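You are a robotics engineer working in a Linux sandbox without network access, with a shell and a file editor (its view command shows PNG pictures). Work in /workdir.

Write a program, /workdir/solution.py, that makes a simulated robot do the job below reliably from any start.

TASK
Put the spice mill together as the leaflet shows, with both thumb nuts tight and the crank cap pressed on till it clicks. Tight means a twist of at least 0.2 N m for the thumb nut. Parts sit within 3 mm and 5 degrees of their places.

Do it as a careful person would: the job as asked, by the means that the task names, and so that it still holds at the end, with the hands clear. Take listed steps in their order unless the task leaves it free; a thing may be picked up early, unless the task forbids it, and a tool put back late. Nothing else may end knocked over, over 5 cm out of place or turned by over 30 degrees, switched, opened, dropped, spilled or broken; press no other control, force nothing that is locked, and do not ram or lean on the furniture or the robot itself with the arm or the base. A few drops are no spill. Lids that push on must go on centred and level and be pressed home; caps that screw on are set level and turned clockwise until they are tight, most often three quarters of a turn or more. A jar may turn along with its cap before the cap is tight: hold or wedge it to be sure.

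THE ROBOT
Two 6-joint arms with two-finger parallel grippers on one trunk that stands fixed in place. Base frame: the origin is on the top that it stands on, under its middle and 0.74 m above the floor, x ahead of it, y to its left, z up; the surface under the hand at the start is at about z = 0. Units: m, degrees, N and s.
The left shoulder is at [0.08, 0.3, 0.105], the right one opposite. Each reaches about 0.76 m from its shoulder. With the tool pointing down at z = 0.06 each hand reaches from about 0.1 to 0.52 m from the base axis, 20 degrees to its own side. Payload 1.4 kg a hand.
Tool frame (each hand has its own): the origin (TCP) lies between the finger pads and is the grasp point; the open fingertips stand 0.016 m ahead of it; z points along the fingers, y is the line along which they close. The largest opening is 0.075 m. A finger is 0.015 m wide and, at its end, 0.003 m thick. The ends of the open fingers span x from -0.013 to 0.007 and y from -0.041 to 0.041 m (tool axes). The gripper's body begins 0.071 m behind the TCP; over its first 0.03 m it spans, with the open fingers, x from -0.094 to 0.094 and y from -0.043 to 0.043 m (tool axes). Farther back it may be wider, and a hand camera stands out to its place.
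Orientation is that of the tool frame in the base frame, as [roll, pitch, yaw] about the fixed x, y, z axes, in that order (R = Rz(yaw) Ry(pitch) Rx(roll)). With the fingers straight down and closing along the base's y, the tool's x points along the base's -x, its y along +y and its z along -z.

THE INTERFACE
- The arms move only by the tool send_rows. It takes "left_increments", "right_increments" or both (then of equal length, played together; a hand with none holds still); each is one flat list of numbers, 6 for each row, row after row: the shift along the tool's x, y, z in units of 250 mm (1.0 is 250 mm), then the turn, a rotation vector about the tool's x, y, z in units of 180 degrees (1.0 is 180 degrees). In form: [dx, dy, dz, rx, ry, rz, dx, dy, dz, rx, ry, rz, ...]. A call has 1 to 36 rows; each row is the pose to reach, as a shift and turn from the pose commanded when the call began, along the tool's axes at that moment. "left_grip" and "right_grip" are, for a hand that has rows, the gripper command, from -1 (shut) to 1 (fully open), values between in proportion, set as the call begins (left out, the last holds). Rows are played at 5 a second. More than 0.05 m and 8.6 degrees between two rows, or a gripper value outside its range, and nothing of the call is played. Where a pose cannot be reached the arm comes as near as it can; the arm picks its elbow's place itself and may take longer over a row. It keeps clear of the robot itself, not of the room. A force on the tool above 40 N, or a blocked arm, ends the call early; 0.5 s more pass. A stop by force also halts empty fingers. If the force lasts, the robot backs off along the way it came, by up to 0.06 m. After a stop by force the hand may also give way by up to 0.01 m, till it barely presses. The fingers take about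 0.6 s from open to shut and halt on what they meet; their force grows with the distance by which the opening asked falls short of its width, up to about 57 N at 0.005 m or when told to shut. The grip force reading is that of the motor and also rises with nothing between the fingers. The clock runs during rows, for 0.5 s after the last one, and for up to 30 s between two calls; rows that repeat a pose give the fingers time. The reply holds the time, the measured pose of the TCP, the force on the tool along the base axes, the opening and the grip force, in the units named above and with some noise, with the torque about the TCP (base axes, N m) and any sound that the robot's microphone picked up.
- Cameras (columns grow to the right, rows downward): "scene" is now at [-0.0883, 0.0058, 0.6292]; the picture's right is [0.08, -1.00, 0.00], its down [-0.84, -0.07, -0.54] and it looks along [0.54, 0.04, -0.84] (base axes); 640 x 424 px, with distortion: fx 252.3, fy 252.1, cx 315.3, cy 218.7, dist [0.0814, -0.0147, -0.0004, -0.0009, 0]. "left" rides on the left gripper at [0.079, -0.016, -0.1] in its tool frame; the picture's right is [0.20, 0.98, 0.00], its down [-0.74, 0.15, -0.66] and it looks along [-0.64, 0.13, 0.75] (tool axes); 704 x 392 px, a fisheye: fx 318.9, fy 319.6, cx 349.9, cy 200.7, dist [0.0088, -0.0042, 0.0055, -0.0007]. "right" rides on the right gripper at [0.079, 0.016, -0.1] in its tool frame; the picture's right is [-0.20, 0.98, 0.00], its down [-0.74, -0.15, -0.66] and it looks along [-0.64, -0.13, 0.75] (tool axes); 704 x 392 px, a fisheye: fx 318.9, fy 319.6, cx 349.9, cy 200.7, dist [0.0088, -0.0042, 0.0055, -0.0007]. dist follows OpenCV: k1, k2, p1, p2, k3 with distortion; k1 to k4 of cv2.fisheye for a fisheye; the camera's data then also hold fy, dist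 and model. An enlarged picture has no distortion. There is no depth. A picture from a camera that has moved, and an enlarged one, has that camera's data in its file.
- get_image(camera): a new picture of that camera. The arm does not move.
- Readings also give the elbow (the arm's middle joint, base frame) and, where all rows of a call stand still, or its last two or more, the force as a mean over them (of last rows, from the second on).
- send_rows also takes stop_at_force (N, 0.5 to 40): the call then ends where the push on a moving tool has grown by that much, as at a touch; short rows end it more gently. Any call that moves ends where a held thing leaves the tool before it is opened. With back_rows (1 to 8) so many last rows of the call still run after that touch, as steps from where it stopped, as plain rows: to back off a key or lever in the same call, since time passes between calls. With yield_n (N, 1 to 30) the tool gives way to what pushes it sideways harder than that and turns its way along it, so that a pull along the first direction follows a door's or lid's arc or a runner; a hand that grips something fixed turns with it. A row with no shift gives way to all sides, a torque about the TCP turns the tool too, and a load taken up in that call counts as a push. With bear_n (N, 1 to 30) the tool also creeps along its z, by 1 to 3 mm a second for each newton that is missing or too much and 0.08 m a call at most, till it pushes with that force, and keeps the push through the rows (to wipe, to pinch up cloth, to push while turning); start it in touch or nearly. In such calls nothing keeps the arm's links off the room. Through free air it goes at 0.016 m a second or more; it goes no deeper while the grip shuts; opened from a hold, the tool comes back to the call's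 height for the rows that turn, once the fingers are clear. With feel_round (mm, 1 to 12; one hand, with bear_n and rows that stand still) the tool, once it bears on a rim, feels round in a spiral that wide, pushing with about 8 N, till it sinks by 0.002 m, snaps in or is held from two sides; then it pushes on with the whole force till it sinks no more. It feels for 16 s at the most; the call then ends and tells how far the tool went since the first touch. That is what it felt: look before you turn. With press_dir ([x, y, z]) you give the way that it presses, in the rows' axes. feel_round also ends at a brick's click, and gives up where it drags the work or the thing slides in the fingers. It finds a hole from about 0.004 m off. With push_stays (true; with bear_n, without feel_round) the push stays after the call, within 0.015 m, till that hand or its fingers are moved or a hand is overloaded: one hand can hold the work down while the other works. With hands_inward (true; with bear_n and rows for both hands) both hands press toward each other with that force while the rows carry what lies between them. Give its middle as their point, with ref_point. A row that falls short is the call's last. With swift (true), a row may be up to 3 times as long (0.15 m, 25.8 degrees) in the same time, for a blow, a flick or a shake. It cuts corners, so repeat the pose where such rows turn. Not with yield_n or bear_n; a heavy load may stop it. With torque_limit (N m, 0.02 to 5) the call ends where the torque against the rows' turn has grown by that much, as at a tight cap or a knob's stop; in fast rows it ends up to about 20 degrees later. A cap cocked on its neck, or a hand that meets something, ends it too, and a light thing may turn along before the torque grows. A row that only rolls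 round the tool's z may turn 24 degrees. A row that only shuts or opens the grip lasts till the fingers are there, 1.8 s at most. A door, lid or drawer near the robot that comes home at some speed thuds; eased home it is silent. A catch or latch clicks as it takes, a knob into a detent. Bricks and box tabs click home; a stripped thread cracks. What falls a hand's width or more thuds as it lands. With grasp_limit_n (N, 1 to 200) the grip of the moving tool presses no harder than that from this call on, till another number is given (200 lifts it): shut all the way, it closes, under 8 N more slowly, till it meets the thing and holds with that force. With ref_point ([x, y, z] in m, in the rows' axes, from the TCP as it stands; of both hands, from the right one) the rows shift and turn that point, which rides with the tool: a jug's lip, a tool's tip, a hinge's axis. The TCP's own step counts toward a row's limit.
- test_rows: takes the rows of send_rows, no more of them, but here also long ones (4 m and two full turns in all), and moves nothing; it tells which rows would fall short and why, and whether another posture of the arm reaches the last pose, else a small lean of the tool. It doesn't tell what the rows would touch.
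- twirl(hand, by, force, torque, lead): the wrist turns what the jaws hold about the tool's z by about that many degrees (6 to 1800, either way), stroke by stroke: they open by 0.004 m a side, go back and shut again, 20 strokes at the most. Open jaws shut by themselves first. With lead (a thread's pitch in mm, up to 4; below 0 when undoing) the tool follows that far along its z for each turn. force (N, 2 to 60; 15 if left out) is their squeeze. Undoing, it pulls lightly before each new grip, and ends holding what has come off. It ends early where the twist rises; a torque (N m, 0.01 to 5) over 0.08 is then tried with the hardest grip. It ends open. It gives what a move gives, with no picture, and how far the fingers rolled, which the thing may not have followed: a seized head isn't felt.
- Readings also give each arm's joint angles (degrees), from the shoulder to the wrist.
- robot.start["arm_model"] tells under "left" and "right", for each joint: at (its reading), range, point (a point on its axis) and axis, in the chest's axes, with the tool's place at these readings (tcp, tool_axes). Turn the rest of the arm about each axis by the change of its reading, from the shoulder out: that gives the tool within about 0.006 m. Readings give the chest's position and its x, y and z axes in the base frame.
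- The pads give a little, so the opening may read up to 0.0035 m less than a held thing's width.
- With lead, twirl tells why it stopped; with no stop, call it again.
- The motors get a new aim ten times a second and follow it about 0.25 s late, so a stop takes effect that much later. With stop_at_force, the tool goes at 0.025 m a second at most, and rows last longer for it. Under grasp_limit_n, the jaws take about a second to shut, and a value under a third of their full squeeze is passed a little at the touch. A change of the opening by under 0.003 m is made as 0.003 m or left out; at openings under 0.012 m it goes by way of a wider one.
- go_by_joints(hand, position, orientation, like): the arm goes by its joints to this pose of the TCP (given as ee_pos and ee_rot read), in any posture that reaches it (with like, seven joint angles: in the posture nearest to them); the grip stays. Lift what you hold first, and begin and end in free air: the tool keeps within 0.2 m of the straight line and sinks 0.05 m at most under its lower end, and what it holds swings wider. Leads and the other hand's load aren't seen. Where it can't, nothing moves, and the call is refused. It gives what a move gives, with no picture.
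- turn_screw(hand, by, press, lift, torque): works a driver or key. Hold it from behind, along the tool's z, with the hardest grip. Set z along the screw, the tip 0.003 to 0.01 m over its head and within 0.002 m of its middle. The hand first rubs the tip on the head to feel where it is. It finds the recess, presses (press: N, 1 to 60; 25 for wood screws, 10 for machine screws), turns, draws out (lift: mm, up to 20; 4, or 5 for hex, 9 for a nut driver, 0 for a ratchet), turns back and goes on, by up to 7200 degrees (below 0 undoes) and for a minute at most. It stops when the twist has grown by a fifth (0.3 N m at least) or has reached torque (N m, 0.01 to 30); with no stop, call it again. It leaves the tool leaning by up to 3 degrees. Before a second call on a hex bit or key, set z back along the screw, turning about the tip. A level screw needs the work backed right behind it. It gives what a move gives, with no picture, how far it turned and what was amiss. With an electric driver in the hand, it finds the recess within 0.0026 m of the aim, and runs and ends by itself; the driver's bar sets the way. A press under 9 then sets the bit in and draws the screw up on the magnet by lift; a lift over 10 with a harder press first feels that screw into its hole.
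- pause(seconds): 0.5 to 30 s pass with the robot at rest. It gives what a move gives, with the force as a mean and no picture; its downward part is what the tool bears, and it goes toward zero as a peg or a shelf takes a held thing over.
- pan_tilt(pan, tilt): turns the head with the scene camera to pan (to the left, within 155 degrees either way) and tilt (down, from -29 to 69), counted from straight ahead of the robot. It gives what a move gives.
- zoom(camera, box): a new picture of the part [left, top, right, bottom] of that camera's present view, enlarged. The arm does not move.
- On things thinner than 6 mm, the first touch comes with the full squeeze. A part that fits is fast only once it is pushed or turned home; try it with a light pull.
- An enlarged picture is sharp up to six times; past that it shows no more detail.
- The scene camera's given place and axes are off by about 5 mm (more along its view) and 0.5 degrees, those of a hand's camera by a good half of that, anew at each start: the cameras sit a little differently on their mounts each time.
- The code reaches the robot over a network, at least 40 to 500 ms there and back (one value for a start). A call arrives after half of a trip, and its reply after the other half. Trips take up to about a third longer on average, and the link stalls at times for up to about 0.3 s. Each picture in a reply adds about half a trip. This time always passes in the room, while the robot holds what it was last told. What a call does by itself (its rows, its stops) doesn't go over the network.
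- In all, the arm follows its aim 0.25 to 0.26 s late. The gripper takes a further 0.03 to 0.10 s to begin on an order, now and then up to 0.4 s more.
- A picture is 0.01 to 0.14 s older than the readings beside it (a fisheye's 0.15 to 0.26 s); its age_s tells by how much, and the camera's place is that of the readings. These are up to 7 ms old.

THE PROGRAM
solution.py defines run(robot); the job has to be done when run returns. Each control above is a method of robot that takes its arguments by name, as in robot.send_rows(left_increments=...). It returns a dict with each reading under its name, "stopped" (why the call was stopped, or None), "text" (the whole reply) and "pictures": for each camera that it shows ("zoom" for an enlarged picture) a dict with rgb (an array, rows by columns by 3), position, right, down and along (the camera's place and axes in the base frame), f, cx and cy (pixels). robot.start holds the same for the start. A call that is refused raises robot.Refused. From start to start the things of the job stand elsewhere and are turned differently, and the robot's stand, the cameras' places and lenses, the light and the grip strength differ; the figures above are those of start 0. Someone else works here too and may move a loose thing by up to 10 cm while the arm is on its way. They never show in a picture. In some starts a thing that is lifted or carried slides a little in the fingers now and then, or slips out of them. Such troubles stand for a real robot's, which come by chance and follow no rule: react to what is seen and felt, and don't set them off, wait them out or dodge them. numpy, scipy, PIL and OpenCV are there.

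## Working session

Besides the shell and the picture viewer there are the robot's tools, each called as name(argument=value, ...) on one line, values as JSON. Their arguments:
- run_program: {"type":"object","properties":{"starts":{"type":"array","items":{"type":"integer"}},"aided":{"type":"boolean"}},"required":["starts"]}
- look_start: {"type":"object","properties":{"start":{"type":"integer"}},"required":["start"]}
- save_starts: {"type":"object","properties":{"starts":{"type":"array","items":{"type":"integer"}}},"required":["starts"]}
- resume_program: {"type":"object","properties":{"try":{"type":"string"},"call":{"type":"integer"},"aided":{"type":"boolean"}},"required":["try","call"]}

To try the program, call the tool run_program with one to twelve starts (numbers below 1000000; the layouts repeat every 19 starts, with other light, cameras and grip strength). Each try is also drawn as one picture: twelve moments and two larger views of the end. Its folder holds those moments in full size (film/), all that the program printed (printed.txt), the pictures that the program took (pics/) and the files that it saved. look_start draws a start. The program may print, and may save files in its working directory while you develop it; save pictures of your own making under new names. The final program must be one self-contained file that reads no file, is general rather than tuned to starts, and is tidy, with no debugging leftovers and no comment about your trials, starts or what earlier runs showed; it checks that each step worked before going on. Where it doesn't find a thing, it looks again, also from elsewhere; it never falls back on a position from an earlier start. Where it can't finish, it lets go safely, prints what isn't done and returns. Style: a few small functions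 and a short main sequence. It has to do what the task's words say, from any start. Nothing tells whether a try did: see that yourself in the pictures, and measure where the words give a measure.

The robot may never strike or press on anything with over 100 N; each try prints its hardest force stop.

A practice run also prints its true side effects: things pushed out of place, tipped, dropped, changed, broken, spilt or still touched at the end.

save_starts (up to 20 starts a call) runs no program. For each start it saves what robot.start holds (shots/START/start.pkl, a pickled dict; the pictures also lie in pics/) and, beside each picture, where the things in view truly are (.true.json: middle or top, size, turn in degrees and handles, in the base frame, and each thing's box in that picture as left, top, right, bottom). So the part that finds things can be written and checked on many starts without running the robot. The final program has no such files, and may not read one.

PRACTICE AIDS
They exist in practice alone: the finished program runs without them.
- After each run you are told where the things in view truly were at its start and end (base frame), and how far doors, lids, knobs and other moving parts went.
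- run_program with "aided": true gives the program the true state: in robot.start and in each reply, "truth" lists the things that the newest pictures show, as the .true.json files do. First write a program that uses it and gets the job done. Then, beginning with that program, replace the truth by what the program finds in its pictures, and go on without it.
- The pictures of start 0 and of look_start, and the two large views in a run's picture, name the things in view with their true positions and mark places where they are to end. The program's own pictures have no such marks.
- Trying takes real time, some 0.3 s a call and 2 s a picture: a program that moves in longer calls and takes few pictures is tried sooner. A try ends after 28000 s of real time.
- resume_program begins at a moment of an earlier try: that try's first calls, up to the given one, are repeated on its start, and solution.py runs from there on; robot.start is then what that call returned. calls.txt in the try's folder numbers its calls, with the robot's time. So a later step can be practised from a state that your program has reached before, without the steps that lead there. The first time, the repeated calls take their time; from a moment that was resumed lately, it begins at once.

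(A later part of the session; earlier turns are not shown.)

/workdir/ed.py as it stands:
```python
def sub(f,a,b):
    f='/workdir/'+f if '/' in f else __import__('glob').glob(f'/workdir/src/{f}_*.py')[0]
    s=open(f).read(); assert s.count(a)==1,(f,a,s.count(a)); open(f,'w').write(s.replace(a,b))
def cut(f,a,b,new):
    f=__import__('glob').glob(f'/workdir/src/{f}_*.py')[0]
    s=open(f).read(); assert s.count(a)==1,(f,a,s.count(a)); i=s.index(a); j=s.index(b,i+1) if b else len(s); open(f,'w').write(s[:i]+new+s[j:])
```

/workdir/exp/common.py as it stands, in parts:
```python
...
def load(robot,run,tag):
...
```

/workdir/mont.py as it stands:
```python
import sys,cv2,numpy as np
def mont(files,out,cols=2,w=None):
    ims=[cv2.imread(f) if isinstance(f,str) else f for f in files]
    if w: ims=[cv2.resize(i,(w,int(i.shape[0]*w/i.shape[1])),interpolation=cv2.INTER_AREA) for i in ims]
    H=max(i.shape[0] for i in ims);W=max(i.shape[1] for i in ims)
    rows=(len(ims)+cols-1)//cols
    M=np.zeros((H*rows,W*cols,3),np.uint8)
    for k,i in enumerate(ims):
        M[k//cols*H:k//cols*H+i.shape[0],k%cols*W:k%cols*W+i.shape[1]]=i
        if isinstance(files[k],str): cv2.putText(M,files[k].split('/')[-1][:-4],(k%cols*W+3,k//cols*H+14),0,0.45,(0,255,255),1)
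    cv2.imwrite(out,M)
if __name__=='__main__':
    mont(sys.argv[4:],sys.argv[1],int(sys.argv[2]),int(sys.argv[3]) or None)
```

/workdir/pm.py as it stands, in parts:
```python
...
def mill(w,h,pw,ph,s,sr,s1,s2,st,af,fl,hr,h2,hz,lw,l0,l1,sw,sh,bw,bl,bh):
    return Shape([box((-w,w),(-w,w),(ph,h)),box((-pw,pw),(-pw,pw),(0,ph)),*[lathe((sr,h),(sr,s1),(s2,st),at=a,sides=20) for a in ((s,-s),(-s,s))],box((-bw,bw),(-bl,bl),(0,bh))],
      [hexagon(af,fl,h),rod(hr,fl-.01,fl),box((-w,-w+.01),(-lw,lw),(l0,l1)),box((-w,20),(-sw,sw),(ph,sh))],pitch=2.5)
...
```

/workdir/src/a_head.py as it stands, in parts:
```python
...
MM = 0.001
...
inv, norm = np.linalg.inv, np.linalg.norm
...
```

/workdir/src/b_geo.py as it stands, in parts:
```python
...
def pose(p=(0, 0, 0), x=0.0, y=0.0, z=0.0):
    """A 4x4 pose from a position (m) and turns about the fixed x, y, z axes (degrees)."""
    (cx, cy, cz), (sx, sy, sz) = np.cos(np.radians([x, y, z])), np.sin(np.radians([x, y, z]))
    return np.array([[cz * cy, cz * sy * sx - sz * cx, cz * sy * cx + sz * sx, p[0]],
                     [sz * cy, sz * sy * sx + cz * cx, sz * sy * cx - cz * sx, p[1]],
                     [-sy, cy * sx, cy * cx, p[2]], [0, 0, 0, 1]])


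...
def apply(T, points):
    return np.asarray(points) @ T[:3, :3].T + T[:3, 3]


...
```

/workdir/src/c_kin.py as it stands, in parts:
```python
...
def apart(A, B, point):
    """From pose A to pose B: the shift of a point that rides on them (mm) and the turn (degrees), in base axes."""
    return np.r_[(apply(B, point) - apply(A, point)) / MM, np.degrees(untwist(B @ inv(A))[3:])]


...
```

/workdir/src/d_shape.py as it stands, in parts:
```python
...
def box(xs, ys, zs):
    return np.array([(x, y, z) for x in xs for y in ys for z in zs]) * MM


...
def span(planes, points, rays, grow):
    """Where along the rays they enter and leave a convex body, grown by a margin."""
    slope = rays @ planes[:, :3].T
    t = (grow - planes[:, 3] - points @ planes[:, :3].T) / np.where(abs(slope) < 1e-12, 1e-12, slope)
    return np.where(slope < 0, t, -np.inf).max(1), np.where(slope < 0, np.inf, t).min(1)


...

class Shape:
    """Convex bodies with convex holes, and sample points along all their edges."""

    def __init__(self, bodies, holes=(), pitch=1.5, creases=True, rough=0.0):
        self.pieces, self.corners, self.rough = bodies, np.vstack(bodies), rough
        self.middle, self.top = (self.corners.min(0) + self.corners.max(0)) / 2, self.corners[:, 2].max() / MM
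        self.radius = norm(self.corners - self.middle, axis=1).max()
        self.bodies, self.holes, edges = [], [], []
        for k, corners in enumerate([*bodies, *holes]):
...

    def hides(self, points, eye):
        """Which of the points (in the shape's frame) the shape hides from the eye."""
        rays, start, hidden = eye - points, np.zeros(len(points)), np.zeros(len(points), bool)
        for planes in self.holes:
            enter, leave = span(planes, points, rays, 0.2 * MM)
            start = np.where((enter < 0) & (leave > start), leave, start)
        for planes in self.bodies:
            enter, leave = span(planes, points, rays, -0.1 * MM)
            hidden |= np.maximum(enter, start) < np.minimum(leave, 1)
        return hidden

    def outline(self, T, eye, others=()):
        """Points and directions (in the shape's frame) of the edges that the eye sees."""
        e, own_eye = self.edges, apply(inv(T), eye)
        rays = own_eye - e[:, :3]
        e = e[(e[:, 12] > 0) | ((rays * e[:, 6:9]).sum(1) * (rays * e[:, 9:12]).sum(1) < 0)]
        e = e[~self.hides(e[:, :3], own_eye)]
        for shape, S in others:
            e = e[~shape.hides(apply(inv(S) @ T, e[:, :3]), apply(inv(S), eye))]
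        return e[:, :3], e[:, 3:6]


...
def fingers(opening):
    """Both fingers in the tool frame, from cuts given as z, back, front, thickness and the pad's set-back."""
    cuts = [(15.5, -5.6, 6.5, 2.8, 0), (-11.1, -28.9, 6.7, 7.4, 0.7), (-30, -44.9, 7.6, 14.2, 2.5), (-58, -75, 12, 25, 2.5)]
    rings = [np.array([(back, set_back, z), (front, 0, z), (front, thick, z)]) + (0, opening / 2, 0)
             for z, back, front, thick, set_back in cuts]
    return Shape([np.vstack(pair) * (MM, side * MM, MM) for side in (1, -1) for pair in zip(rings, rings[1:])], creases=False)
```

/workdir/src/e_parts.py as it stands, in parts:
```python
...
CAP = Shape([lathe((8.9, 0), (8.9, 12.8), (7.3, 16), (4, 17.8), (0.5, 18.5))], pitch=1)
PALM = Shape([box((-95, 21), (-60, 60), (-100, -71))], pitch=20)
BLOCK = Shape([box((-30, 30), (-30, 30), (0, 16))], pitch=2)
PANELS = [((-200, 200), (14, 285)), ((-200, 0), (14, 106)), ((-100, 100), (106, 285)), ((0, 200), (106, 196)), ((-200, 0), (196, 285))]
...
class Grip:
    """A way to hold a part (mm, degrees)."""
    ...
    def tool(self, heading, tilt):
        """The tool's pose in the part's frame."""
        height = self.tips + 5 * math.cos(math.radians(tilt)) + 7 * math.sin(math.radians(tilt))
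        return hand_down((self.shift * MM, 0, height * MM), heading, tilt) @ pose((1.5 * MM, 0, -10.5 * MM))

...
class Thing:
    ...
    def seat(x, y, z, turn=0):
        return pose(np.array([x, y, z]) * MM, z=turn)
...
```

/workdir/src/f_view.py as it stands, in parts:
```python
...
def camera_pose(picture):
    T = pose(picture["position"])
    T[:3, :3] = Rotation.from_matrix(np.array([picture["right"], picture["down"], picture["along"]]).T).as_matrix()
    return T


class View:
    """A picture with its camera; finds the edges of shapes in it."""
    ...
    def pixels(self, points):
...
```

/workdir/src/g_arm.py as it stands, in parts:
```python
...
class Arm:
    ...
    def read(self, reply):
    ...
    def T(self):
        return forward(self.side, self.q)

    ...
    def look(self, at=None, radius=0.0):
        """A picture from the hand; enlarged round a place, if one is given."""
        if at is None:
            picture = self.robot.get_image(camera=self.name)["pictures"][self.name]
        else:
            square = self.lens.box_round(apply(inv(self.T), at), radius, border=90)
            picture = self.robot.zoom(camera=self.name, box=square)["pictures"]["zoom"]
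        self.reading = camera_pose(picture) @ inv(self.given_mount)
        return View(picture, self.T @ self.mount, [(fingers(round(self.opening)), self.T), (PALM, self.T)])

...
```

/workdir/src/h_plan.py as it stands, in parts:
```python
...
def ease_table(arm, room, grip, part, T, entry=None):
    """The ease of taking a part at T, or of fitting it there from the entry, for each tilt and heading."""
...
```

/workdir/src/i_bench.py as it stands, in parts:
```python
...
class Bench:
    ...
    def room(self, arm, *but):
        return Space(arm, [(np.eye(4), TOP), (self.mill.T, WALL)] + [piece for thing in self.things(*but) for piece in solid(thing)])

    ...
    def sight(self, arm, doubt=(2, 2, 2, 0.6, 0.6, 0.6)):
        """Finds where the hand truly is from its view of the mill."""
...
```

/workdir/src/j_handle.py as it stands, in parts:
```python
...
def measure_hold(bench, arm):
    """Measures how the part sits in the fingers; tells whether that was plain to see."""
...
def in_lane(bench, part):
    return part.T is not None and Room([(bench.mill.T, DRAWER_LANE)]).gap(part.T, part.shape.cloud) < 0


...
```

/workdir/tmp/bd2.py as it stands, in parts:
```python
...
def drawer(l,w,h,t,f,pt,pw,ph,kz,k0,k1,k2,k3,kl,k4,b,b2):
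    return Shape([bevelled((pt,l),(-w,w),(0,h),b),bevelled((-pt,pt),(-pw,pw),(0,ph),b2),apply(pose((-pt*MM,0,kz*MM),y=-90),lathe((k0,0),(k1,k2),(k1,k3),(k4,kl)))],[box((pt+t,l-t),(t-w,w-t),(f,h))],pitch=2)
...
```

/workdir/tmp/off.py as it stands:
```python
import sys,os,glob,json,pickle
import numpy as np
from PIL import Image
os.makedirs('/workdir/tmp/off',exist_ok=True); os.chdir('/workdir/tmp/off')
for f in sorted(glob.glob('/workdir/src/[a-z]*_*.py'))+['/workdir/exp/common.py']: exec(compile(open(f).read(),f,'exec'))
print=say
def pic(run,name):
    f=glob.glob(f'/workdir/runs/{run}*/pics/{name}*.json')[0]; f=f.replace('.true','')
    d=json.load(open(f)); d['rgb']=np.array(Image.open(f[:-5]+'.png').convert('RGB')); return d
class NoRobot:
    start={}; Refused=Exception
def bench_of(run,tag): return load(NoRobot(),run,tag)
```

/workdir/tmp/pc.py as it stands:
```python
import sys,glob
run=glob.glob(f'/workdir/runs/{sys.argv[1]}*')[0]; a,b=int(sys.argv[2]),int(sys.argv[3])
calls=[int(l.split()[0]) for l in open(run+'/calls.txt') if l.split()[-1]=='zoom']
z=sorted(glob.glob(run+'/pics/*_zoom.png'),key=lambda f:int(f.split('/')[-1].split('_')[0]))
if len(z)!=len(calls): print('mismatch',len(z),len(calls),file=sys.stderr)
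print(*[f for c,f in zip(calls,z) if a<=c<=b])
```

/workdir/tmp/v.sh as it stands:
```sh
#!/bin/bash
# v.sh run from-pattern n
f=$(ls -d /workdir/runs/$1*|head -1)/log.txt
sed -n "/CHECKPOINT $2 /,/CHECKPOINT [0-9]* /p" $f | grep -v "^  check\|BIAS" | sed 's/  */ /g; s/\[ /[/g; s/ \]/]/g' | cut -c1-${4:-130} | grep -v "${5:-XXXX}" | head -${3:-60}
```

```bash
cd /workdir && tmp/v.sh 049_start9 wake 400 110 "sight\|patch.*None" | awk '!/align/ || NR%3==0' | head -120
```

```text
CHECKPOINT wake 48 t 91.5
plan drawer -3.3 left0 0 0
relay -2.0 left drawer 0 0 [0.13 -0.02] 30
 spot drawer 0.76 [0.37 -0.28 0.06 -0.86 -0.09 -0.27] #26
 far [-2.39 -4.92 0.88 -2.91 0.82 -0.13]
 spot drawer 0.71 [0.88 -2.11 -0.82 -0.63 0.09 0.05] #27
 near [1.54 -1.01 -2.64 0.06 0.34 0.41]
 at [0.22 -0.61 1.81 -0.75 -0. 0.24] [-0.7 0.5 2.3]
 hold drawer 64.2 59.1N 0.72 [-0.99 0.28 -1.9 -0.22 0.48 -0.38] [-38.28 0.85 4.44] #28
 hold drawer 64.2 59.1N 0.70 [0.31 -0.07 -0.5 0.48 -0.51 -0.05] [-38.01 0.78 3.62] #30
 align [-5.21 -2.02 4.4 -0.32 0.28 -0.31]
 hold drawer 64.2 59.6N 0.70 [0.03 -0.04 -0.07 0.1 0.11 0.02] [-37.98 0.72 3.62] #35
 advance 11.9 [-11.33 -0.62 0.75 -0.13 0.08 -0.45] [-3.3 0.2 -1.3]
 advance 4.3 [-4.87 -0.29 0.55 -0.15 0.02 -0.35] [-4. 0.5 0.3]
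 advance 0.0 [-3.12 -0.9 1.08 0.06 0.42 0.04] [-9.5 -1. 2.2]
 shake [-0.49 -3.88 0.63 -0.47 -0.25 1.42] [-4.4 -1.3 -1.7]
 advance 13.4 [-30.11 -2.26 4.34 -0.22 2.84 1.01] [-13.9 -3.8 4.4]
 shake [-27.99 -5.04 3.91 -0.6 2.32 2.49] [-3.8 -0.1 -1.9]
 advance 13.8 [-29.1 1.34 0.58 -0.08 3.07 2.47] [-10. 1.8 1.6]
 shake [-24.13 -4.19 -0.42 -0.91 2.02 5.39] [-11.2 -0.2 -2.6]
 hold drawer 64.2 58.5N 0.68 [0.11 0.03 0.15 -0.01 -1.32 0.14] [-37.94 0.66 2.89] #37
 align [-4.35 -3.21 5.77 -0.71 0.52 -0.78]
 hold drawer 64.2 58.7N 0.69 [0.08 -0.02 0.05 -0.14 -0.52 0.09] [-37.88 0.6 2.59] #42
 advance 11.2 [-11.19 0.51 0.97 -0.11 -0.02 -0.09] [-3.7 1.2 0.]
 advance 4.2 [-4.18 0.14 1.08 -0.19 0.05 -0.49] [-3.3 0.8 0.2]
 advance 0.0 [-3.52 0.29 1.29 0.06 0.32 -0.25] [-8.9 -0.7 2.8]
 shake [-1.33 -2.67 0.78 -0.26 -0.32 0.98] [-3.8 0.4 -1.9]
 advance 0.0 [-3.61 1.51 0.6 0.19 0.48 0.98] [-3.7 2.6 0.5]
 shake [1.49 -3.49 -0.64 -0.4 -0.63 3.19] [-7. 0.7 -1.9]
 advance 11.4 [-30.57 -1.75 4.97 0.04 3.49 1.33] [-14.2 -3.5 5.1]
 shake [-28.78 -4.53 4.19 -0.35 2.87 2.82] [-4.7 -0.1 -1.7]
 advance 14.6 [-30.02 2.44 0.51 -0.07 3.28 2.05] [-7.2 1.6 -2.1]
 shake [-25.68 -2.32 -0.55 -0.69 2.29 4.55] [-9.2 -1.6 -1.3]
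 hold drawer 64.2 58.6N 0.68 [0.02 0.02 0.07 -0.04 -0.45 0.] [-37.88 0.62 2.37] #44
 align [-1.32 0.81 -0.2 -0.02 0.7 -0.11]
 hold drawer 64.2 58.9N 0.69 [-0.01 0.01 0.03 -0.09 0.01 0.08] [-37.89 0.58 2.4] #49
 align [0.54 0.51 -6.46 -0.02 0.13 -0.15]
 advance 13.0 [-14.03 0.03 1.6 0.01 0.02 -0.18] [-4. 0.9 1.9]
 advance 7.0 [-7.34 0.37 1.5 0.03 -0.02 0.13] [-4.9 1.1 1.4]
 advance 0.3 [-5.21 0.33 2.34 0.04 0.56 0.31] [-9.5 -0.3 4.3]
 shake [-2.89 -2.44 1.63 -0.21 -0.17 1.4] [-4.8 0. -1.1]
 advance 0.0 [-5.37 1.78 1.44 0.54 1.13 1.27] [-6.3 1.4 1.]
 shake [-0.92 -3.16 0.36 -0.16 0.11 3.39] [-7.3 -0.6 -1.7]
 advance 13.8 [-31.45 -1.61 4.3 0.11 3.01 1.78] [-14.4 -4.6 6.]
 shake [-29.62 -5.04 3.8 -0.38 2.49 3.27] [-5.3 1.2 -0.7]
 advance 15.5 [-30.71 1.38 0.95 0.16 3.31 3.23] [-9.6 3. 1.2]
 shake [-28.23 -1.24 0.22 -0.14 2.75 4.45] [-10.6 1.2 0.]
 hold drawer 64.2 58.1N 0.66 [0.33 -0.01 -0.07 -0.08 -1.47 0.19] [-37.61 0.44 1.36] #51
 align [3.13 3.62 2.91 0.12 3.18 1.07]
 align [-1.69 -0.6 0.9 0.31 0.17 0.23]
 hold drawer 64.2 58.9N 0.67 [-0.12 -0.01 0.11 0.12 -0.01 -0.01] [-37.73 0.43 1.46] #56
 advance 11.3 [-14.1 0.63 -0.17 0.12 0.46 -0.29] [-5. 1.8 -0.3]
 advance 7.1 [-11.51 2.62 0.81 0.23 0.87 -1.12] [-7.3 2.2 2.2]
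 shake [-4.92 1.8 -0.65 0.25 -0.71 -1.06] [-3.6 -0.4 0.6]
 advance 0.0 [-8.37 0.08 3.16 -0.17 1.79 -0.41] [-6.3 0.5 1.4]
 shake [-6.13 -1.89 2.85 -0.49 1.15 0.2] [-8. 0.1 -1.]
 hold drawer 64.2 58.2N 0.71 [0.25 -0.02 0.17 -0.21 -2.24 0.17] [-37.51 0.31 0.15] #58
 align [3.52 4.39 -0.15 0.17 3.81 0.29]
 hold drawer 64.2 58.5N 0.71 [-0.02 0.01 0.05 0.06 0.01 -0.02] [-37.53 0.33 0.2] #62
 advance 13.2 [-18.14 2.42 0.36 0.42 1.09 -0.14] [-7.4 0. 0.3]
 shake [-17.03 1. -0.01 0.26 0.75 0.84] [-4.2 0.3 -0.8]
 advance 10.1 [-17.87 1.29 1.14 0.21 1.69 0.47] [-6.8 1.5 0.4]
 shake [-16.58 -1.55 1.02 -0.26 1.35 1.59] [-7.6 0.3 -1.3]
 hold drawer 64.2 58.9N 0.72 [0.06 -0.01 -0.04 -0.12 -0.1 0.04] [-37.47 0.3 0.1] #64
 align [-0.75 -0.22 2.17 0.62 0.91 -0.19]
 hold drawer 64.2 58.2N 0.72 [-0.08 0.01 0.05 0.11 0.05 0.01] [-37.55 0.3 0.18] #69
 align [-0.09 -0.4 -5.06 0.78 1. -0.05]
 advance 10.9 [-11.76 0.64 0.8 -0.21 0.01 -0.25] [-3.8 -0.3 -1.3]
 advance 4.8 [-10.34 1.56 2.1 -0.07 0.85 -1.08] [-7.7 0.7 2.]
 shake [-7.82 0.53 1.99 -0.34 0.22 -1.02] [-6. 0.1 0.1]
 advance 0.8 [-8.38 0.4 1.59 -0.03 1.18 -0.44] [-8.2 -1.7 0.1]
 shake [-7.1 -1.8 1.42 -0.44 0.9 0.12] [-7.6 0.9 -1.1]
Mishap: the drawer does not go in.
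route margin -14.032546043395996
 hold drawer 64.2 58.5N 0.68 [-0.44 0.11 0.67 -0.26 -0.14 0.02] [-38. 0.4 0.75] #71
plan drawer -7.3 right39 0 180
relay -6.0 left drawer 0 0 [0.13 -0.02] 30
 spot drawer 0.76 [-2.59 -0.52 -4.42 -0.25 0.72 0.92] #72
 far [1.64 1.13 -2.73 0.36 -0.13 1.27]
 spot drawer 0.72 [0.91 1.03 0.26 -0.07 -0.21 -0.05] #73
 near [0.43 0.92 1.69 -0.03 -0.1 0.16]
 at [-0.4 -0.03 1.04 0.02 0. 0.16] [0.2 -0.5 1.5]
 hold drawer 56.2 59.2N 0.70 [0.74 0.07 -0.97 0.04 0.42 -0.22] [-3.64 0.06 3.32] #74
route margin -11.38347339630127
 STOP 244 stopped in row 6 (right hand): the held thing left the tool; the commanded pose is now the measured 
Mishap: the right arm was stopped (stopped in row 6 (right hand): the held thing left the tool; the commanded 
 patch [0.25 -0.09] 1822 drawer #75
plan drawer -7.0 left0 8 0
relay -6.0 left drawer 0 0 [0.13 -0.02] 30
 spot drawer 0.73 [-0.53 3.97 4.91 -0.9 0.97 -0.3] #76
 far [10.79 -4.23 9.42 -1.65 -0.25 -0.65]
 spot drawer 0.43 [3.98 -1.98 -2.08 0.36 0.54 1.11] #77
 near [5.74 -15.89 2.13 -2.21 -1.16 -1.35]
 at [-1.45 1.42 5.42 1.67 1.06 0.08] [0.8 -2.4 4.2]
Mishap: the drawer is not in the fingers.
Mishap: the drawer is not to be found.
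Mishap: the drawer is not to be found.
Mishap: the drawer is not to be found.
Mishap: the drawer is not to be found.
Not fitted: drawer, ring burr, spindle, hopper, thumb nut, thumb nut, crank, crank cap.
TRUTH mill drawer [-39.8 -266.26 31.] 29.0 90 [-0.004, 0.066]
TRUTH ring burr [-94.12 328.41 13.] -67.0 0 [0.0, 0.026]
TRUTH burr spindle [11.29 281.46 63.] -109.0 0 [0.008, 0.118]
TRUTH brass hopper [67.03 -293.16 32.] 123.0 0 [0.0, 0.063]
TRUTH mill crank [-204.83 -336.09 16.] -70.0 0 [0.0, 0.033]
TRUTH thumb nut [-61.66 -133.84 9.] 103.0 0 [0.0, 0.018]
TRUTH thumb nut [135.3 -95.09 9.] 146.0 0 [0.0, 0.018]
TRUTH crank cap [-12.02 188.74 9.] 15.0 0 [0.0, 0.018]
```

```bash
cd /workdir && cat > tmp/q.py <<'E'
exec(open('/workdir/tmp/off.py').read())
for run in ('049_start10','049_start0','049_start3'):
    b=bench_of(run,'wake'); drawer=b.drawer
    for p in b.parts[1:]:
        if in_lane(b,p): p.T=None
    home=b.mill.T @ drawer.seat @ pose((0.0483, 0, 0))
    tips, knob = Grip(0, 13), home @ pose((-0.037, 0, 0))
    print(run,b.mill.T[:2,3])
    for arm in b.arms:
        t=ease_table(arm, b.room(arm, drawer), tips, drawer, knob, knob[:3, 0] * -52)
        print(t[:,[21,22,23,0,1,2,3,6,12,18]].round(0).T)
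E
python3 tmp/q.py
```

```text
049_start10 [0.28 0.03]
[[ -1.   6.   7.  -1.  -2.  -4. -13.]
 [ -4.  -1.  -2.  -4. -16. -26. -32.]
 [-11. -18. -20. -20. -22. -39. -65.]
 [-11. -26. -37. -36. -38. -42. -62.]
 [-12. -26. -35. -36. -39. -40. -59.]
 [-12. -24. -25. -25. -28. -19. -31.]
 [ -1.  -5. -10. -19. -29. -39. -49.]
 [-68. -72. -75. -79. -82. -85. -88.]
 [-20. -10.  -8. -18. -28. -38. -50.]
 [ 10.   9.   8.  -1.  -3.  -8. -15.]]
[[ -1.  -5. -12. -20. -29. -38. -48.]
 [ -5.   2.   7.  -4. -16. -18. -29.]
 [ -5.  -3.  -4.  -5. -18. -34. -54.]
 [-14. -27. -28. -29. -30. -38. -60.]
 [-14. -28. -36. -36. -35. -40. -59.]
 [-13. -28. -37. -36. -39. -40. -53.]
 [-13. -19. -17. -22. -21. -25. -34.]
 [  2.   9.   8.   7.  -0.  -8. -15.]
 [-17.  -9.  -2. -11. -20. -30. -41.]
 [-73. -75. -78. -80. -83. -86. -88.]]
049_start0 [0.33 0.17]
[[-22. -33. -42. -52. -63. -63. -15.]
 [ -4. -12. -21. -32. -40. -44. -14.]
 [ -4.   2.   5.  -5. -18. -27. -31.]
 [ -4.   2.  -1.  -5.  -8. -10. -11.]
 [ -4.   2.   6.   4.   1.  -1.  -3.]
 [ -5.   3.   7.   5.   4.   3.  -6.]
 [ -1.   6.   7.   6.   5. -11. -27.]
 [-13. -19. -31. -42. -52. -61. -69.]
 [-38. -47. -55. -63. -70. -77. -84.]
 [  8.   5.   2. -12. -14. -16. -18.]]
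[[-10. -16. -30. -38. -46. -55. -65.]
 [-29. -13. -24. -30. -37. -45. -54.]
 [-17. -18. -19. -20. -26. -31. -38.]
 [-17. -18.  -6.  -7. -18. -35. -37.]
 [-16. -17.   1.   2.  -3.  -9. -19.]
 [-16. -17.   5.   5.   6.   3. -13.]
 [-16. -17.   4.   4.   4.   5.  -1.]
 [-16. -17. -24. -11.  -0.  -8. -15.]
 [ -3. -12. -22. -28. -34. -42. -51.]
 [-83. -85. -88. -90. -93. -96. -98.]]
049_start3 [ 0.33 -0.02]
[[ -1.   6.   8.   2.  -9. -10. -10.]
 [ -4.   3.  -1. -16. -20. -28. -35.]
 [ -4.   2.  -5. -21. -33. -32. -40.]
 [ -5.   2.  -1. -17. -31. -31. -39.]
 [ -5.   1.   7.  -2. -15. -15. -16.]
 [ -5.   2.   7.   6.   2.  -8. -20.]
 [ -1.   5.  -3. -12. -21. -31. -41.]
 [-62. -66. -70. -74. -78. -82. -86.]
 [  4.  -3. -10. -19. -28. -37. -48.]
 [ 10.   9.   8.  -1.  -3.  -8. -15.]]
[[ -1.   5.   6.  -4. -14. -24. -36.]
 [ -5.   2.   7.  -0.  -9. -17. -20.]
 [ -5.   1.   2. -16. -27. -32. -38.]
 [ -5.   2.  -1. -17. -31. -30. -40.]
 [ -4.   2.  -5. -15. -19. -31. -31.]
 [ -4.   3.   8.   5.  -2.  -5.  -5.]
 [ -1.   6.   8.   7.   6.   2.  -5.]
 [  2.   9.   8.   7.  -0.  -8. -15.]
 [ -5. -13. -21. -29. -38. -48. -58.]
 [-52. -56. -61. -66. -70. -75. -80.]]
```

```bash
cd /workdir && tmp/v.sh 049_start9 wake 36 110 | tail -24; rm -f tmp/a.png; python3 mont.py tmp/a.png 3 520 runs/049_start9/d029* runs/049_start9/d034* runs/049_start9/d035* runs/049_start9/d036* runs/049_start9/d037* runs/049_start9/d038*
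```

```text
 align [14.98 2.98 -8.54 1.04 1.4 0.07]
 sight 0.76 [2.1 0.54 -0.67 0.98 0.14 0.77] #32
 align [-5.21 -2.02 4.4 -0.32 0.28 -0.31]
 sight 0.62 [-0.15 0.01 0.89 0.26 0.13 -0.22] #33
 align [1.72 3.07 -1.81 0.93 0.34 0.29]
 sight 0.69 [-0.5 0.32 0.73 0.28 0.13 -0.12] #34
 align [0.26 -0.41 -0.43 -0.05 0.61 -0.36]
 hold drawer 64.2 59.6N 0.70 [0.03 -0.04 -0.07 0.1 0.11 0.02] [-37.98 0.72 3.62] #35
 sight 0.82 [-1.78 -0.03 2.08 0.49 0.28 -0.02] #36
 align [1.69 -0.24 -7.39 -0.18 0.35 -0.44]
 advance 11.9 [-11.33 -0.62 0.75 -0.13 0.08 -0.45] [-3.3 0.2 -1.3]
 advance 4.3 [-4.87 -0.29 0.55 -0.15 0.02 -0.35] [-4. 0.5 0.3]
 advance 0.0 [-3.12 -0.9 1.08 0.06 0.42 0.04] [-9.5 -1. 2.2]
 shake [-0.49 -3.88 0.63 -0.47 -0.25 1.42] [-4.4 -1.3 -1.7]
 advance 13.4 [-30.11 -2.26 4.34 -0.22 2.84 1.01] [-13.9 -3.8 4.4]
 shake [-27.99 -5.04 3.91 -0.6 2.32 2.49] [-3.8 -0.1 -1.9]
 advance 13.8 [-29.1 1.34 0.58 -0.08 3.07 2.47] [-10. 1.8 1.6]
 shake [-24.13 -4.19 -0.42 -0.91 2.02 5.39] [-11.2 -0.2 -2.6]
 hold drawer 64.2 58.5N 0.68 [0.11 0.03 0.15 -0.01 -1.32 0.14] [-37.94 0.66 2.89] #37
 sight 0.61 [-2.97 0.08 5.06 0.21 -0.08 -0.05] #38
 align [3.71 1.3 -2.86 0.53 3.4 0.28]
 sight 0.75 [1.36 2.03 0.64 0.77 0.21 0.71] #39
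 align [-4.35 -3.21 5.77 -0.71 0.52 -0.78]
 sight 0.76 [-4.54 -0.16 5.56 0.27 0.19 -0.07] #40
```

View /workdir/tmp/a.png

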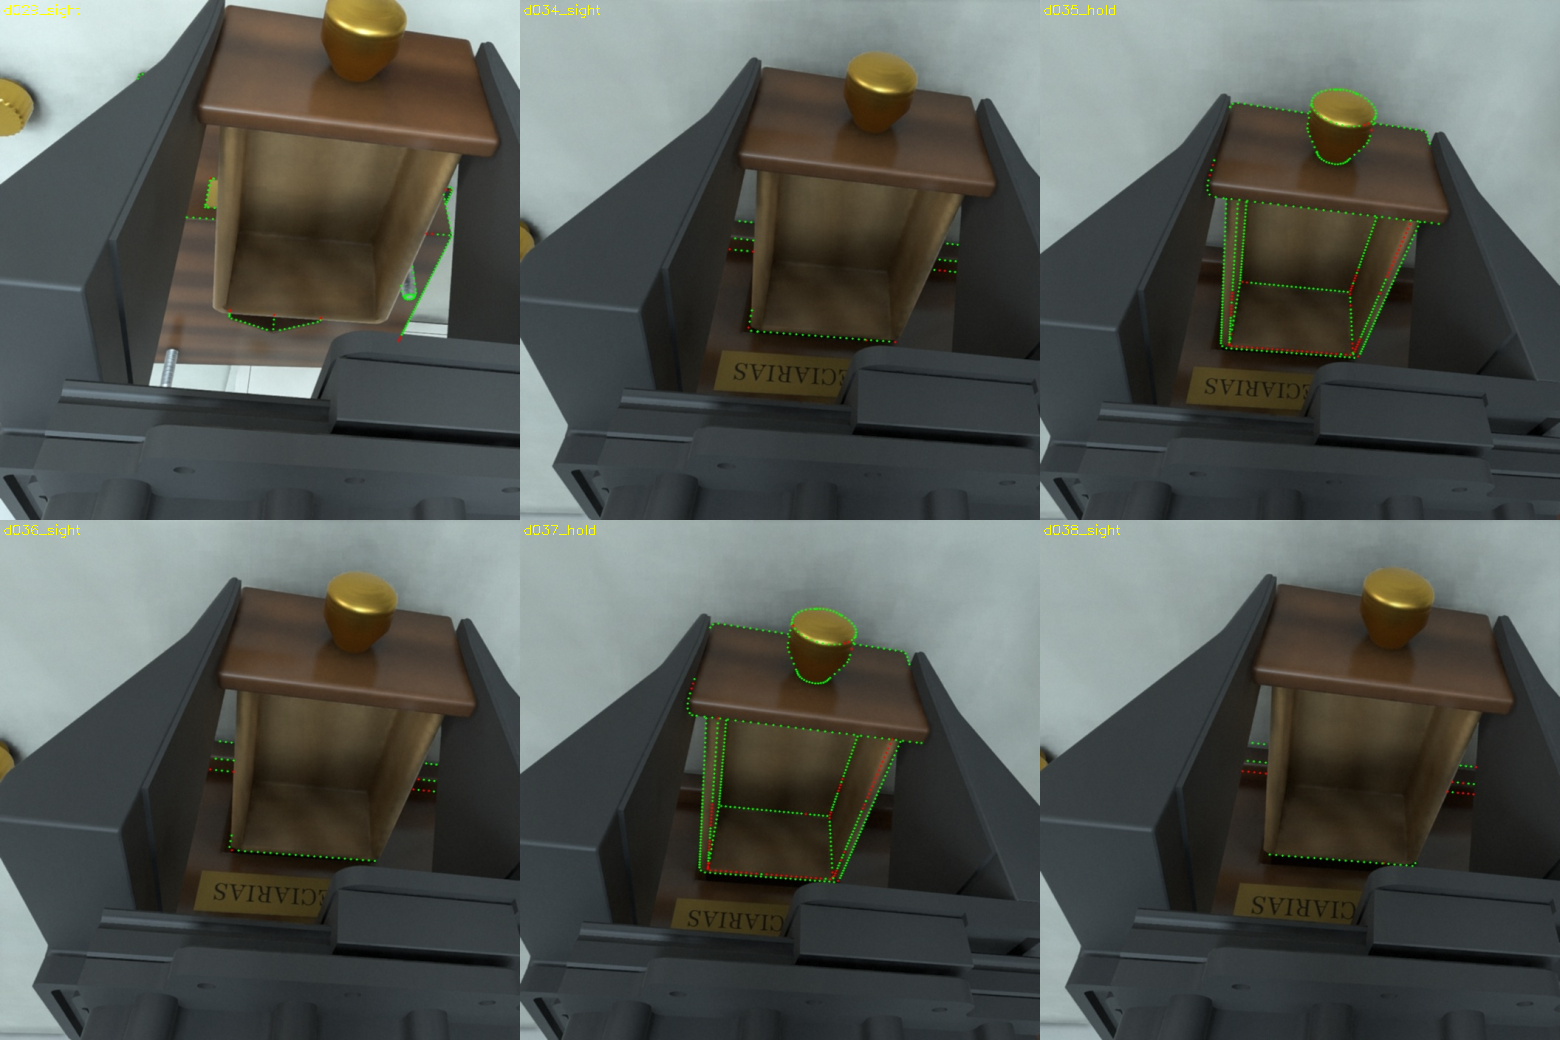

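```bash
cd /workdir && grep -n "" runs/049_start9/calls.txt | sed -n 62,80p | cut -d: -f2 | tr '\n' ';'; python3 tmp/pc.py 049_start9 56 110 | tr ' ' '\n' | xargs -n1 basename | tr '\n' ' '; cat > tmp/q.py <<'E'
exec(open('/workdir/tmp/off.py').read())
b=bench_of('049_start9','wake')
ims=[]
for arm,name in ((b.arms[0],'left'),(b.arms[1],'right')):
    f=sorted(glob.glob(f'/workdir/runs/049_start9/pics/*_{name}.png'))[2]
    d=pic('049_start9',os.path.basename(f)[:-4])
    v=View(d,arm.mount); s=2.5
    im=cv2.resize(v.rgb[...,::-1],None,fx=s,fy=s,interpolation=cv2.INTER_CUBIC)
    im=(255*(im/255.)**0.55).astype(np.uint8)
    for sh,col in ((PALM,(0,0,255)),(fingers(75),(0,255,0))):
        p,_=sh.outline(np.eye(4),v.eye)
        if sh is PALM: p=Shape(sh.pieces,pitch=1).outline(np.eye(4),v.eye)[0]
        for u in v.pixels(p): cv2.circle(im,tuple(int(x) for x in (u+.5)*s),1,col,-1)
    ims.append(im[450:,150:1600])
cv2.imwrite('/workdir/tmp/a.png',np.vstack(ims))
E
rm -f tmp/a.png; python3 tmp/q.py
```

```text
62 146.2 s send_rows;63 146.6 s zoom;64 150.7 s send_rows;65 151.1 s zoom;66 152.2 s zoom;67 155.4 s send_rows;68 156.9 s send_rows;69 158.5 s send_rows;70 159.0 s zoom;71 161.7 s send_rows;72 163.2 s send_rows;73 164.8 s send_rows;74 165.2 s zoom;75 167.5 s send_rows;76 168.0 s zoom;77 169.2 s zoom;78 170.3 s zoom;79 173.1 s send_rows;80 174.8 s send_rows;078_zoom.png 081_zoom.png 083_zoom.png 084_zoom.png 089_zoom.png 094_zoom.png 096_zoom.png 097_zoom.png 098_zoom.png 116_zoom.png 117_zoom.png 120_zoom.png 122_zoom.png 125_zoom.png 129_zoom.png 130_zoom.png 
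```

View /workdir/tmp/a.png

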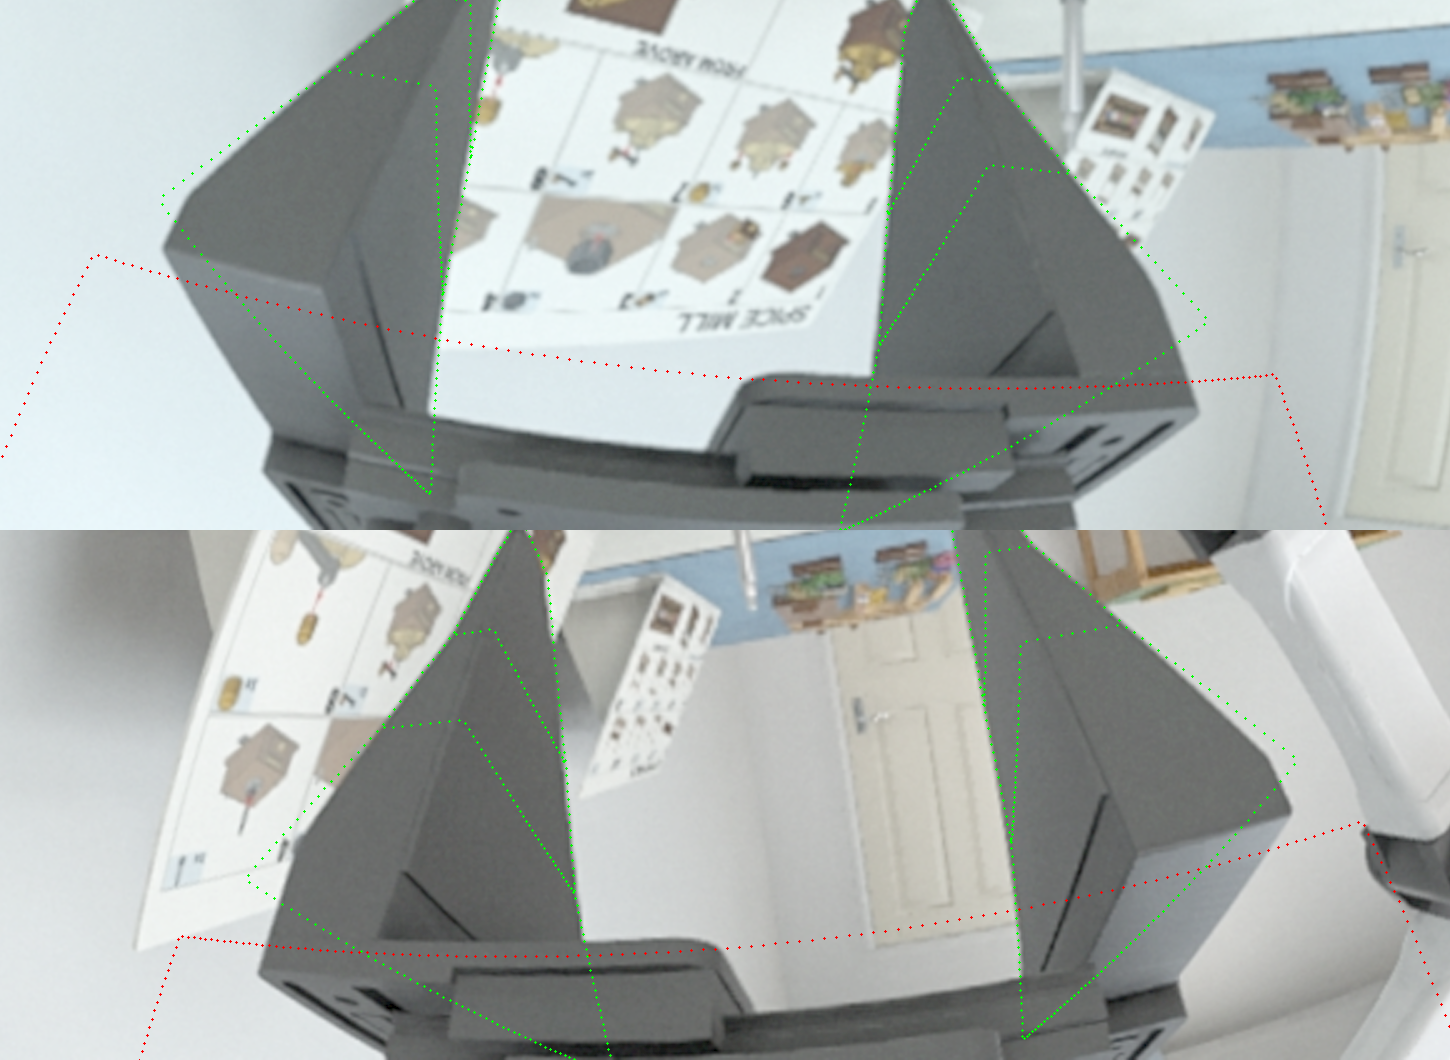

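```bash
cd /workdir && cat > tmp/q.py <<'E'
exec(open('/workdir/tmp/off.py').read())
b=bench_of('049_start9','wake')
for arm,name,pts,off in ((b.arms[0],'left',[(440,415),(600,443),(705,450),(715,440),(745,378),(870,378)],0),(b.arms[1],'right',[(1015,980),(870,1003),(755,1012),(745,1000),(715,942),(590,942)],530)):
    f=sorted(glob.glob(f'/workdir/runs/049_start9/pics/*_{name}.png'))[2]
    v=View(pic('049_start9',os.path.basename(f)[:-4]),arm.mount)
    for u in pts:
        uv=(np.array(u)+(150,450-off))/2.5-.5
        r=least_squares(lambda p:v.pixels(np.r_[p,-71]*MM)-uv,[10,0]).x
        print(name,u,r)
E
python3 tmp/q.py
```

```text
left (440, 415) [  3.77 -27.8 ]
left (600, 443) [  2.64 -11.72]
left (705, 450) [ 3.56 -1.27]
left (715, 440) [ 6.57 -0.83]
left (745, 378) [21.1  -1.12]
left (870, 378) [22.55  9.29]
right (1015, 980) [ 2.96 27.93]
right (870, 1003) [ 2.75 13.24]
right (755, 1012) [3.51 1.74]
right (745, 1000) [7.52 1.46]
right (715, 942) [22.48  1.79]
right (590, 942) [23.9  -8.41]
```

```bash
cd /workdir && cat > tmp/e2.py <<'E'
from ed import *
sub('e',"PALM = Shape([box((-95, 21), (-60, 60), (-100, -71))], pitch=20)\n","")
sub('d','''    return Shape([np.vstack(pair) * (MM, side * MM, MM) for side in (1, -1) for pair in zip(rings, rings[1:])], creases=False)
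''','''    return Shape([np.vstack(pair) * (MM, side * MM, MM) for side in (1, -1) for pair in zip(rings, rings[1:])], creases=False)


@functools.cache
def palm(side, opening):
    """The gripper's body, the slider that one finger carries, and the roots of the fingers."""
    half = opening / 2
    return Shape([box((-95, 4), (-50, 50), (-100, -71)), box((0, 23), side * np.array([half - 40, half + 20]), (-90, -71)),
                  *[box((-75, 12), way * np.array([half + 2.5, half + 25]), (-78, -58)) for way in (1, -1)]], pitch=50)
''')
sub('g',"[(fingers(round(self.opening)), self.T), (PALM, self.T)])","[(fingers(round(self.opening)), self.T), (palm(self.side, round(self.opening)), self.T)])")
sub('d','def hides(self, points, eye):\n        """Which of the points (in the shape\'s frame) the shape hides from the eye."""',
 'def hides(self, points, eye, margin=-0.1):\n        """Which of the points (in the shape\'s frame) the shape, grown by a margin (mm), hides from the eye."""')
sub('d',"span(planes, points, rays, -0.1 * MM)","span(planes, points, rays, margin * MM)")
sub('d',"apply(inv(S), eye))]","apply(inv(S), eye), GROW[0])]")
sub('d',"class Shape:","GROW = [-0.1]\n\n\nclass Shape:")
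E
python3 tmp/e2.py; ls runs/049_start9/pics | grep "^09[467]"; python3 -c "
import json;print(json.load(open('runs/049_start9/pics/096_zoom.json')).keys())"
```

```text
094_zoom.json
094_zoom.png
096_zoom.json
096_zoom.png
097_zoom.json
097_zoom.png
dict_keys(['position', 'right', 'down', 'along', 'f', 'cx', 'cy', 'age_s'])
```

```bash
cd /workdir && cat > tmp/q.py <<'E'
exec(open('/workdir/tmp/off.py').read())
b=bench_of('049_start9','wake'); arm=b.arms[0]; part=b.drawer
arm.part=part; arm.opening=64.2; arm.width=65; arm.hold=inv(part.grips[0].tool(0,0)); arm.reply={}
cur=[None]
def look(at=None,radius=0):
    d=cur[0]; arm.reading=camera_pose(d)@inv(arm.given_mount)
    return View(d,arm.T@arm.mount,[(fingers(64),arm.T),(palm(1,64),arm.T)])
arm.look=look
for n in '078 081 083 084 089 094 096 097 098 116 117 120 122 125 129 130'.split():
    cur[0]=pic('049_start9',n+'_zoom'); arm.offset=arm.usual_offset; arm.slack=np.zeros(6); look()
    if cur[0]['f']>600 and 0: pass
    print(n,round(cur[0]['f']),end=' ')
    if n in('081','097','116'):
        GROW[0]=-.1; measure_hold(b,arm); continue
    print('usual drawer rel mouth',apart(b.mill.T@part.seat@pose((-0.042,0,0)),arm.T@arm.hold,(0.093,0,0)))
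    for g in (-.1,1.2):
        GROW[0]=g; arm.offset=arm.usual_offset; b.sight(arm)
E
rm -f tmp/off/*.jpg; python3 tmp/q.py | sed 's/  */ /g'
```

```text
078 613 usual drawer rel mouth [-157.58 -78.42 -7.42 -0.62 -2.31 -118.76]
 sight 0.00 [ 0.29 -1.81 2.62 -0. -0. -0. ] #1
 sight 0.00 [ 0.29 -1.81 2.62 -0. -0. -0. ] #2
081 756 hold drawer 64.2 NoneN 0.67 [-0.34 0.23 -1.33 0.74 -0.07 -0.85] [-37.94 0.73 3.48] #3
083 607 usual drawer rel mouth [-14.56 -2.9 10.58 -1.2 -0.18 0.19]
 sight 0.71 [ 1.61 2.17 -1.31 0.71 -0.15 0.21] #4
 sight 0.83 [ 3.54 2.16 -2.72 0.77 -0.02 0.08] #5
084 690 usual drawer rel mouth [-14.71 -2.84 10.42 -1.19 -0.16 0.2 ]
 sight 0.68 [ 1.72 2.14 -1.22 0.81 -0.11 0.26] #6
 sight 0.77 [ 3.93 2.23 -3.19 0.77 -0.19 0.06] #7
089 636 usual drawer rel mouth [-1.08 0.12 2.24 -0.47 1.1 -0.35]
 sight 0.69 [ 2.61 1.89 -2.75 1.05 -0.51 0.25] #8
 sight 0.69 [ 2.3 1.77 -1.99 0.52 0.04 0.16] #9
094 654 usual drawer rel mouth [-6.04 -2.96 6.94 -0.84 0.92 -0.07]
 sight 0.67 [ 2.31 2.06 -1.42 0.68 -0.15 0.34] #10
 sight 0.88 [ 2.52 2.22 -2.45 0.57 -0.17 0.22] #11
096 649 usual drawer rel mouth [-4.03 0.27 5.77 0.19 0.59 0.49]
 sight 0.67 [ 1.36 1.67 -1.16 0.52 -0. 0.34] #12
 sight 0.70 [ 1.13 1.83 -1.88 0.41 -0. 0.25] #13
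097 604 hold drawer 64.2 NoneN 0.70 [-0.04 0.06 0.02 0.3 0.17 0.07] [-37.97 0.72 3.61] #14
098 649 usual drawer rel mouth [-4.08 0.15 5.45 -0.09 0.78 0.43]
 sight 0.66 [ 1.34 1.59 -1.19 0.59 -0.02 0.4 ] #15
 sight 0.76 [ 4.12 1.7 -3.53 0.34 -0.13 0.07] #16
116 604 hold drawer 64.2 NoneN 0.69 [ 0.1 0.02 0.17 0.05 -1.33 0.14] [-37.94 0.65 2.9 ] #17
117 656 usual drawer rel mouth [-5.04 -1.56 3.33 -0.57 -1.92 -0.5 ]
 sight 0.67 [ 3.8 0.53 -2.56 0.59 -0.05 0.56] #18
 sight 0.68 [ 2.29 0.76 -1.87 0.51 -0. 0.53] #19
120 630 usual drawer rel mouth [-1.1 -0.07 -0.55 -0.15 0.85 0.15]
 sight 0.67 [ 3.4 2.05 -2.35 0.98 -0.23 0.47] #20
 sight 0.73 [ 4.61 0.88 -2.73 0.68 0.02 0.53] #21
122 650 usual drawer rel mouth [-7.24 -4.58 3.93 -0.73 1.59 -0.99]
 sight 0.70 [ 5.26 1.12 -3.57 0.78 -0.48 0.6 ] #22
 sight 0.74 [ 5.1 0.98 -3.46 0.71 -0.42 0.67] #23
125 624 usual drawer rel mouth [ 0.31 0.77 -0.28 -0.08 1.5 0.13]
 sight 0.72 [ 1.86 2.12 -2.62 0.75 -0.22 0.1 ] #24
 sight 0.71 [ 2.52 0.67 -2.43 0.53 0.28 0.59] #25
129 602 usual drawer rel mouth [-4.19 -4.32 5.97 -0.81 0.99 0.29]
 sight 0.67 [-0.16 1.87 -0.45 0.43 0.02 -0.03] #26
 sight 0.91 [ 2.05 1.3 -2.42 0.48 -0.13 0.16] #27
130 648 usual drawer rel mouth [-4.21 -4.27 5.95 -0.8 1. 0.3 ]
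 sight 0.63 [ 0.04 2.34 -0.34 0.48 0.13 -0.32] #28
 sight 0.81 [ 0.73 1.51 -1.61 0.53 -0.02 0.13] #29
```

```bash
cd /workdir && rm -f tmp/a.png; python3 mont.py tmp/a.png 3 520 tmp/off/d010* tmp/off/d011* tmp/off/d016* tmp/off/d015* tmp/off/d022* tmp/off/d027*
```

```text
(no output)
```

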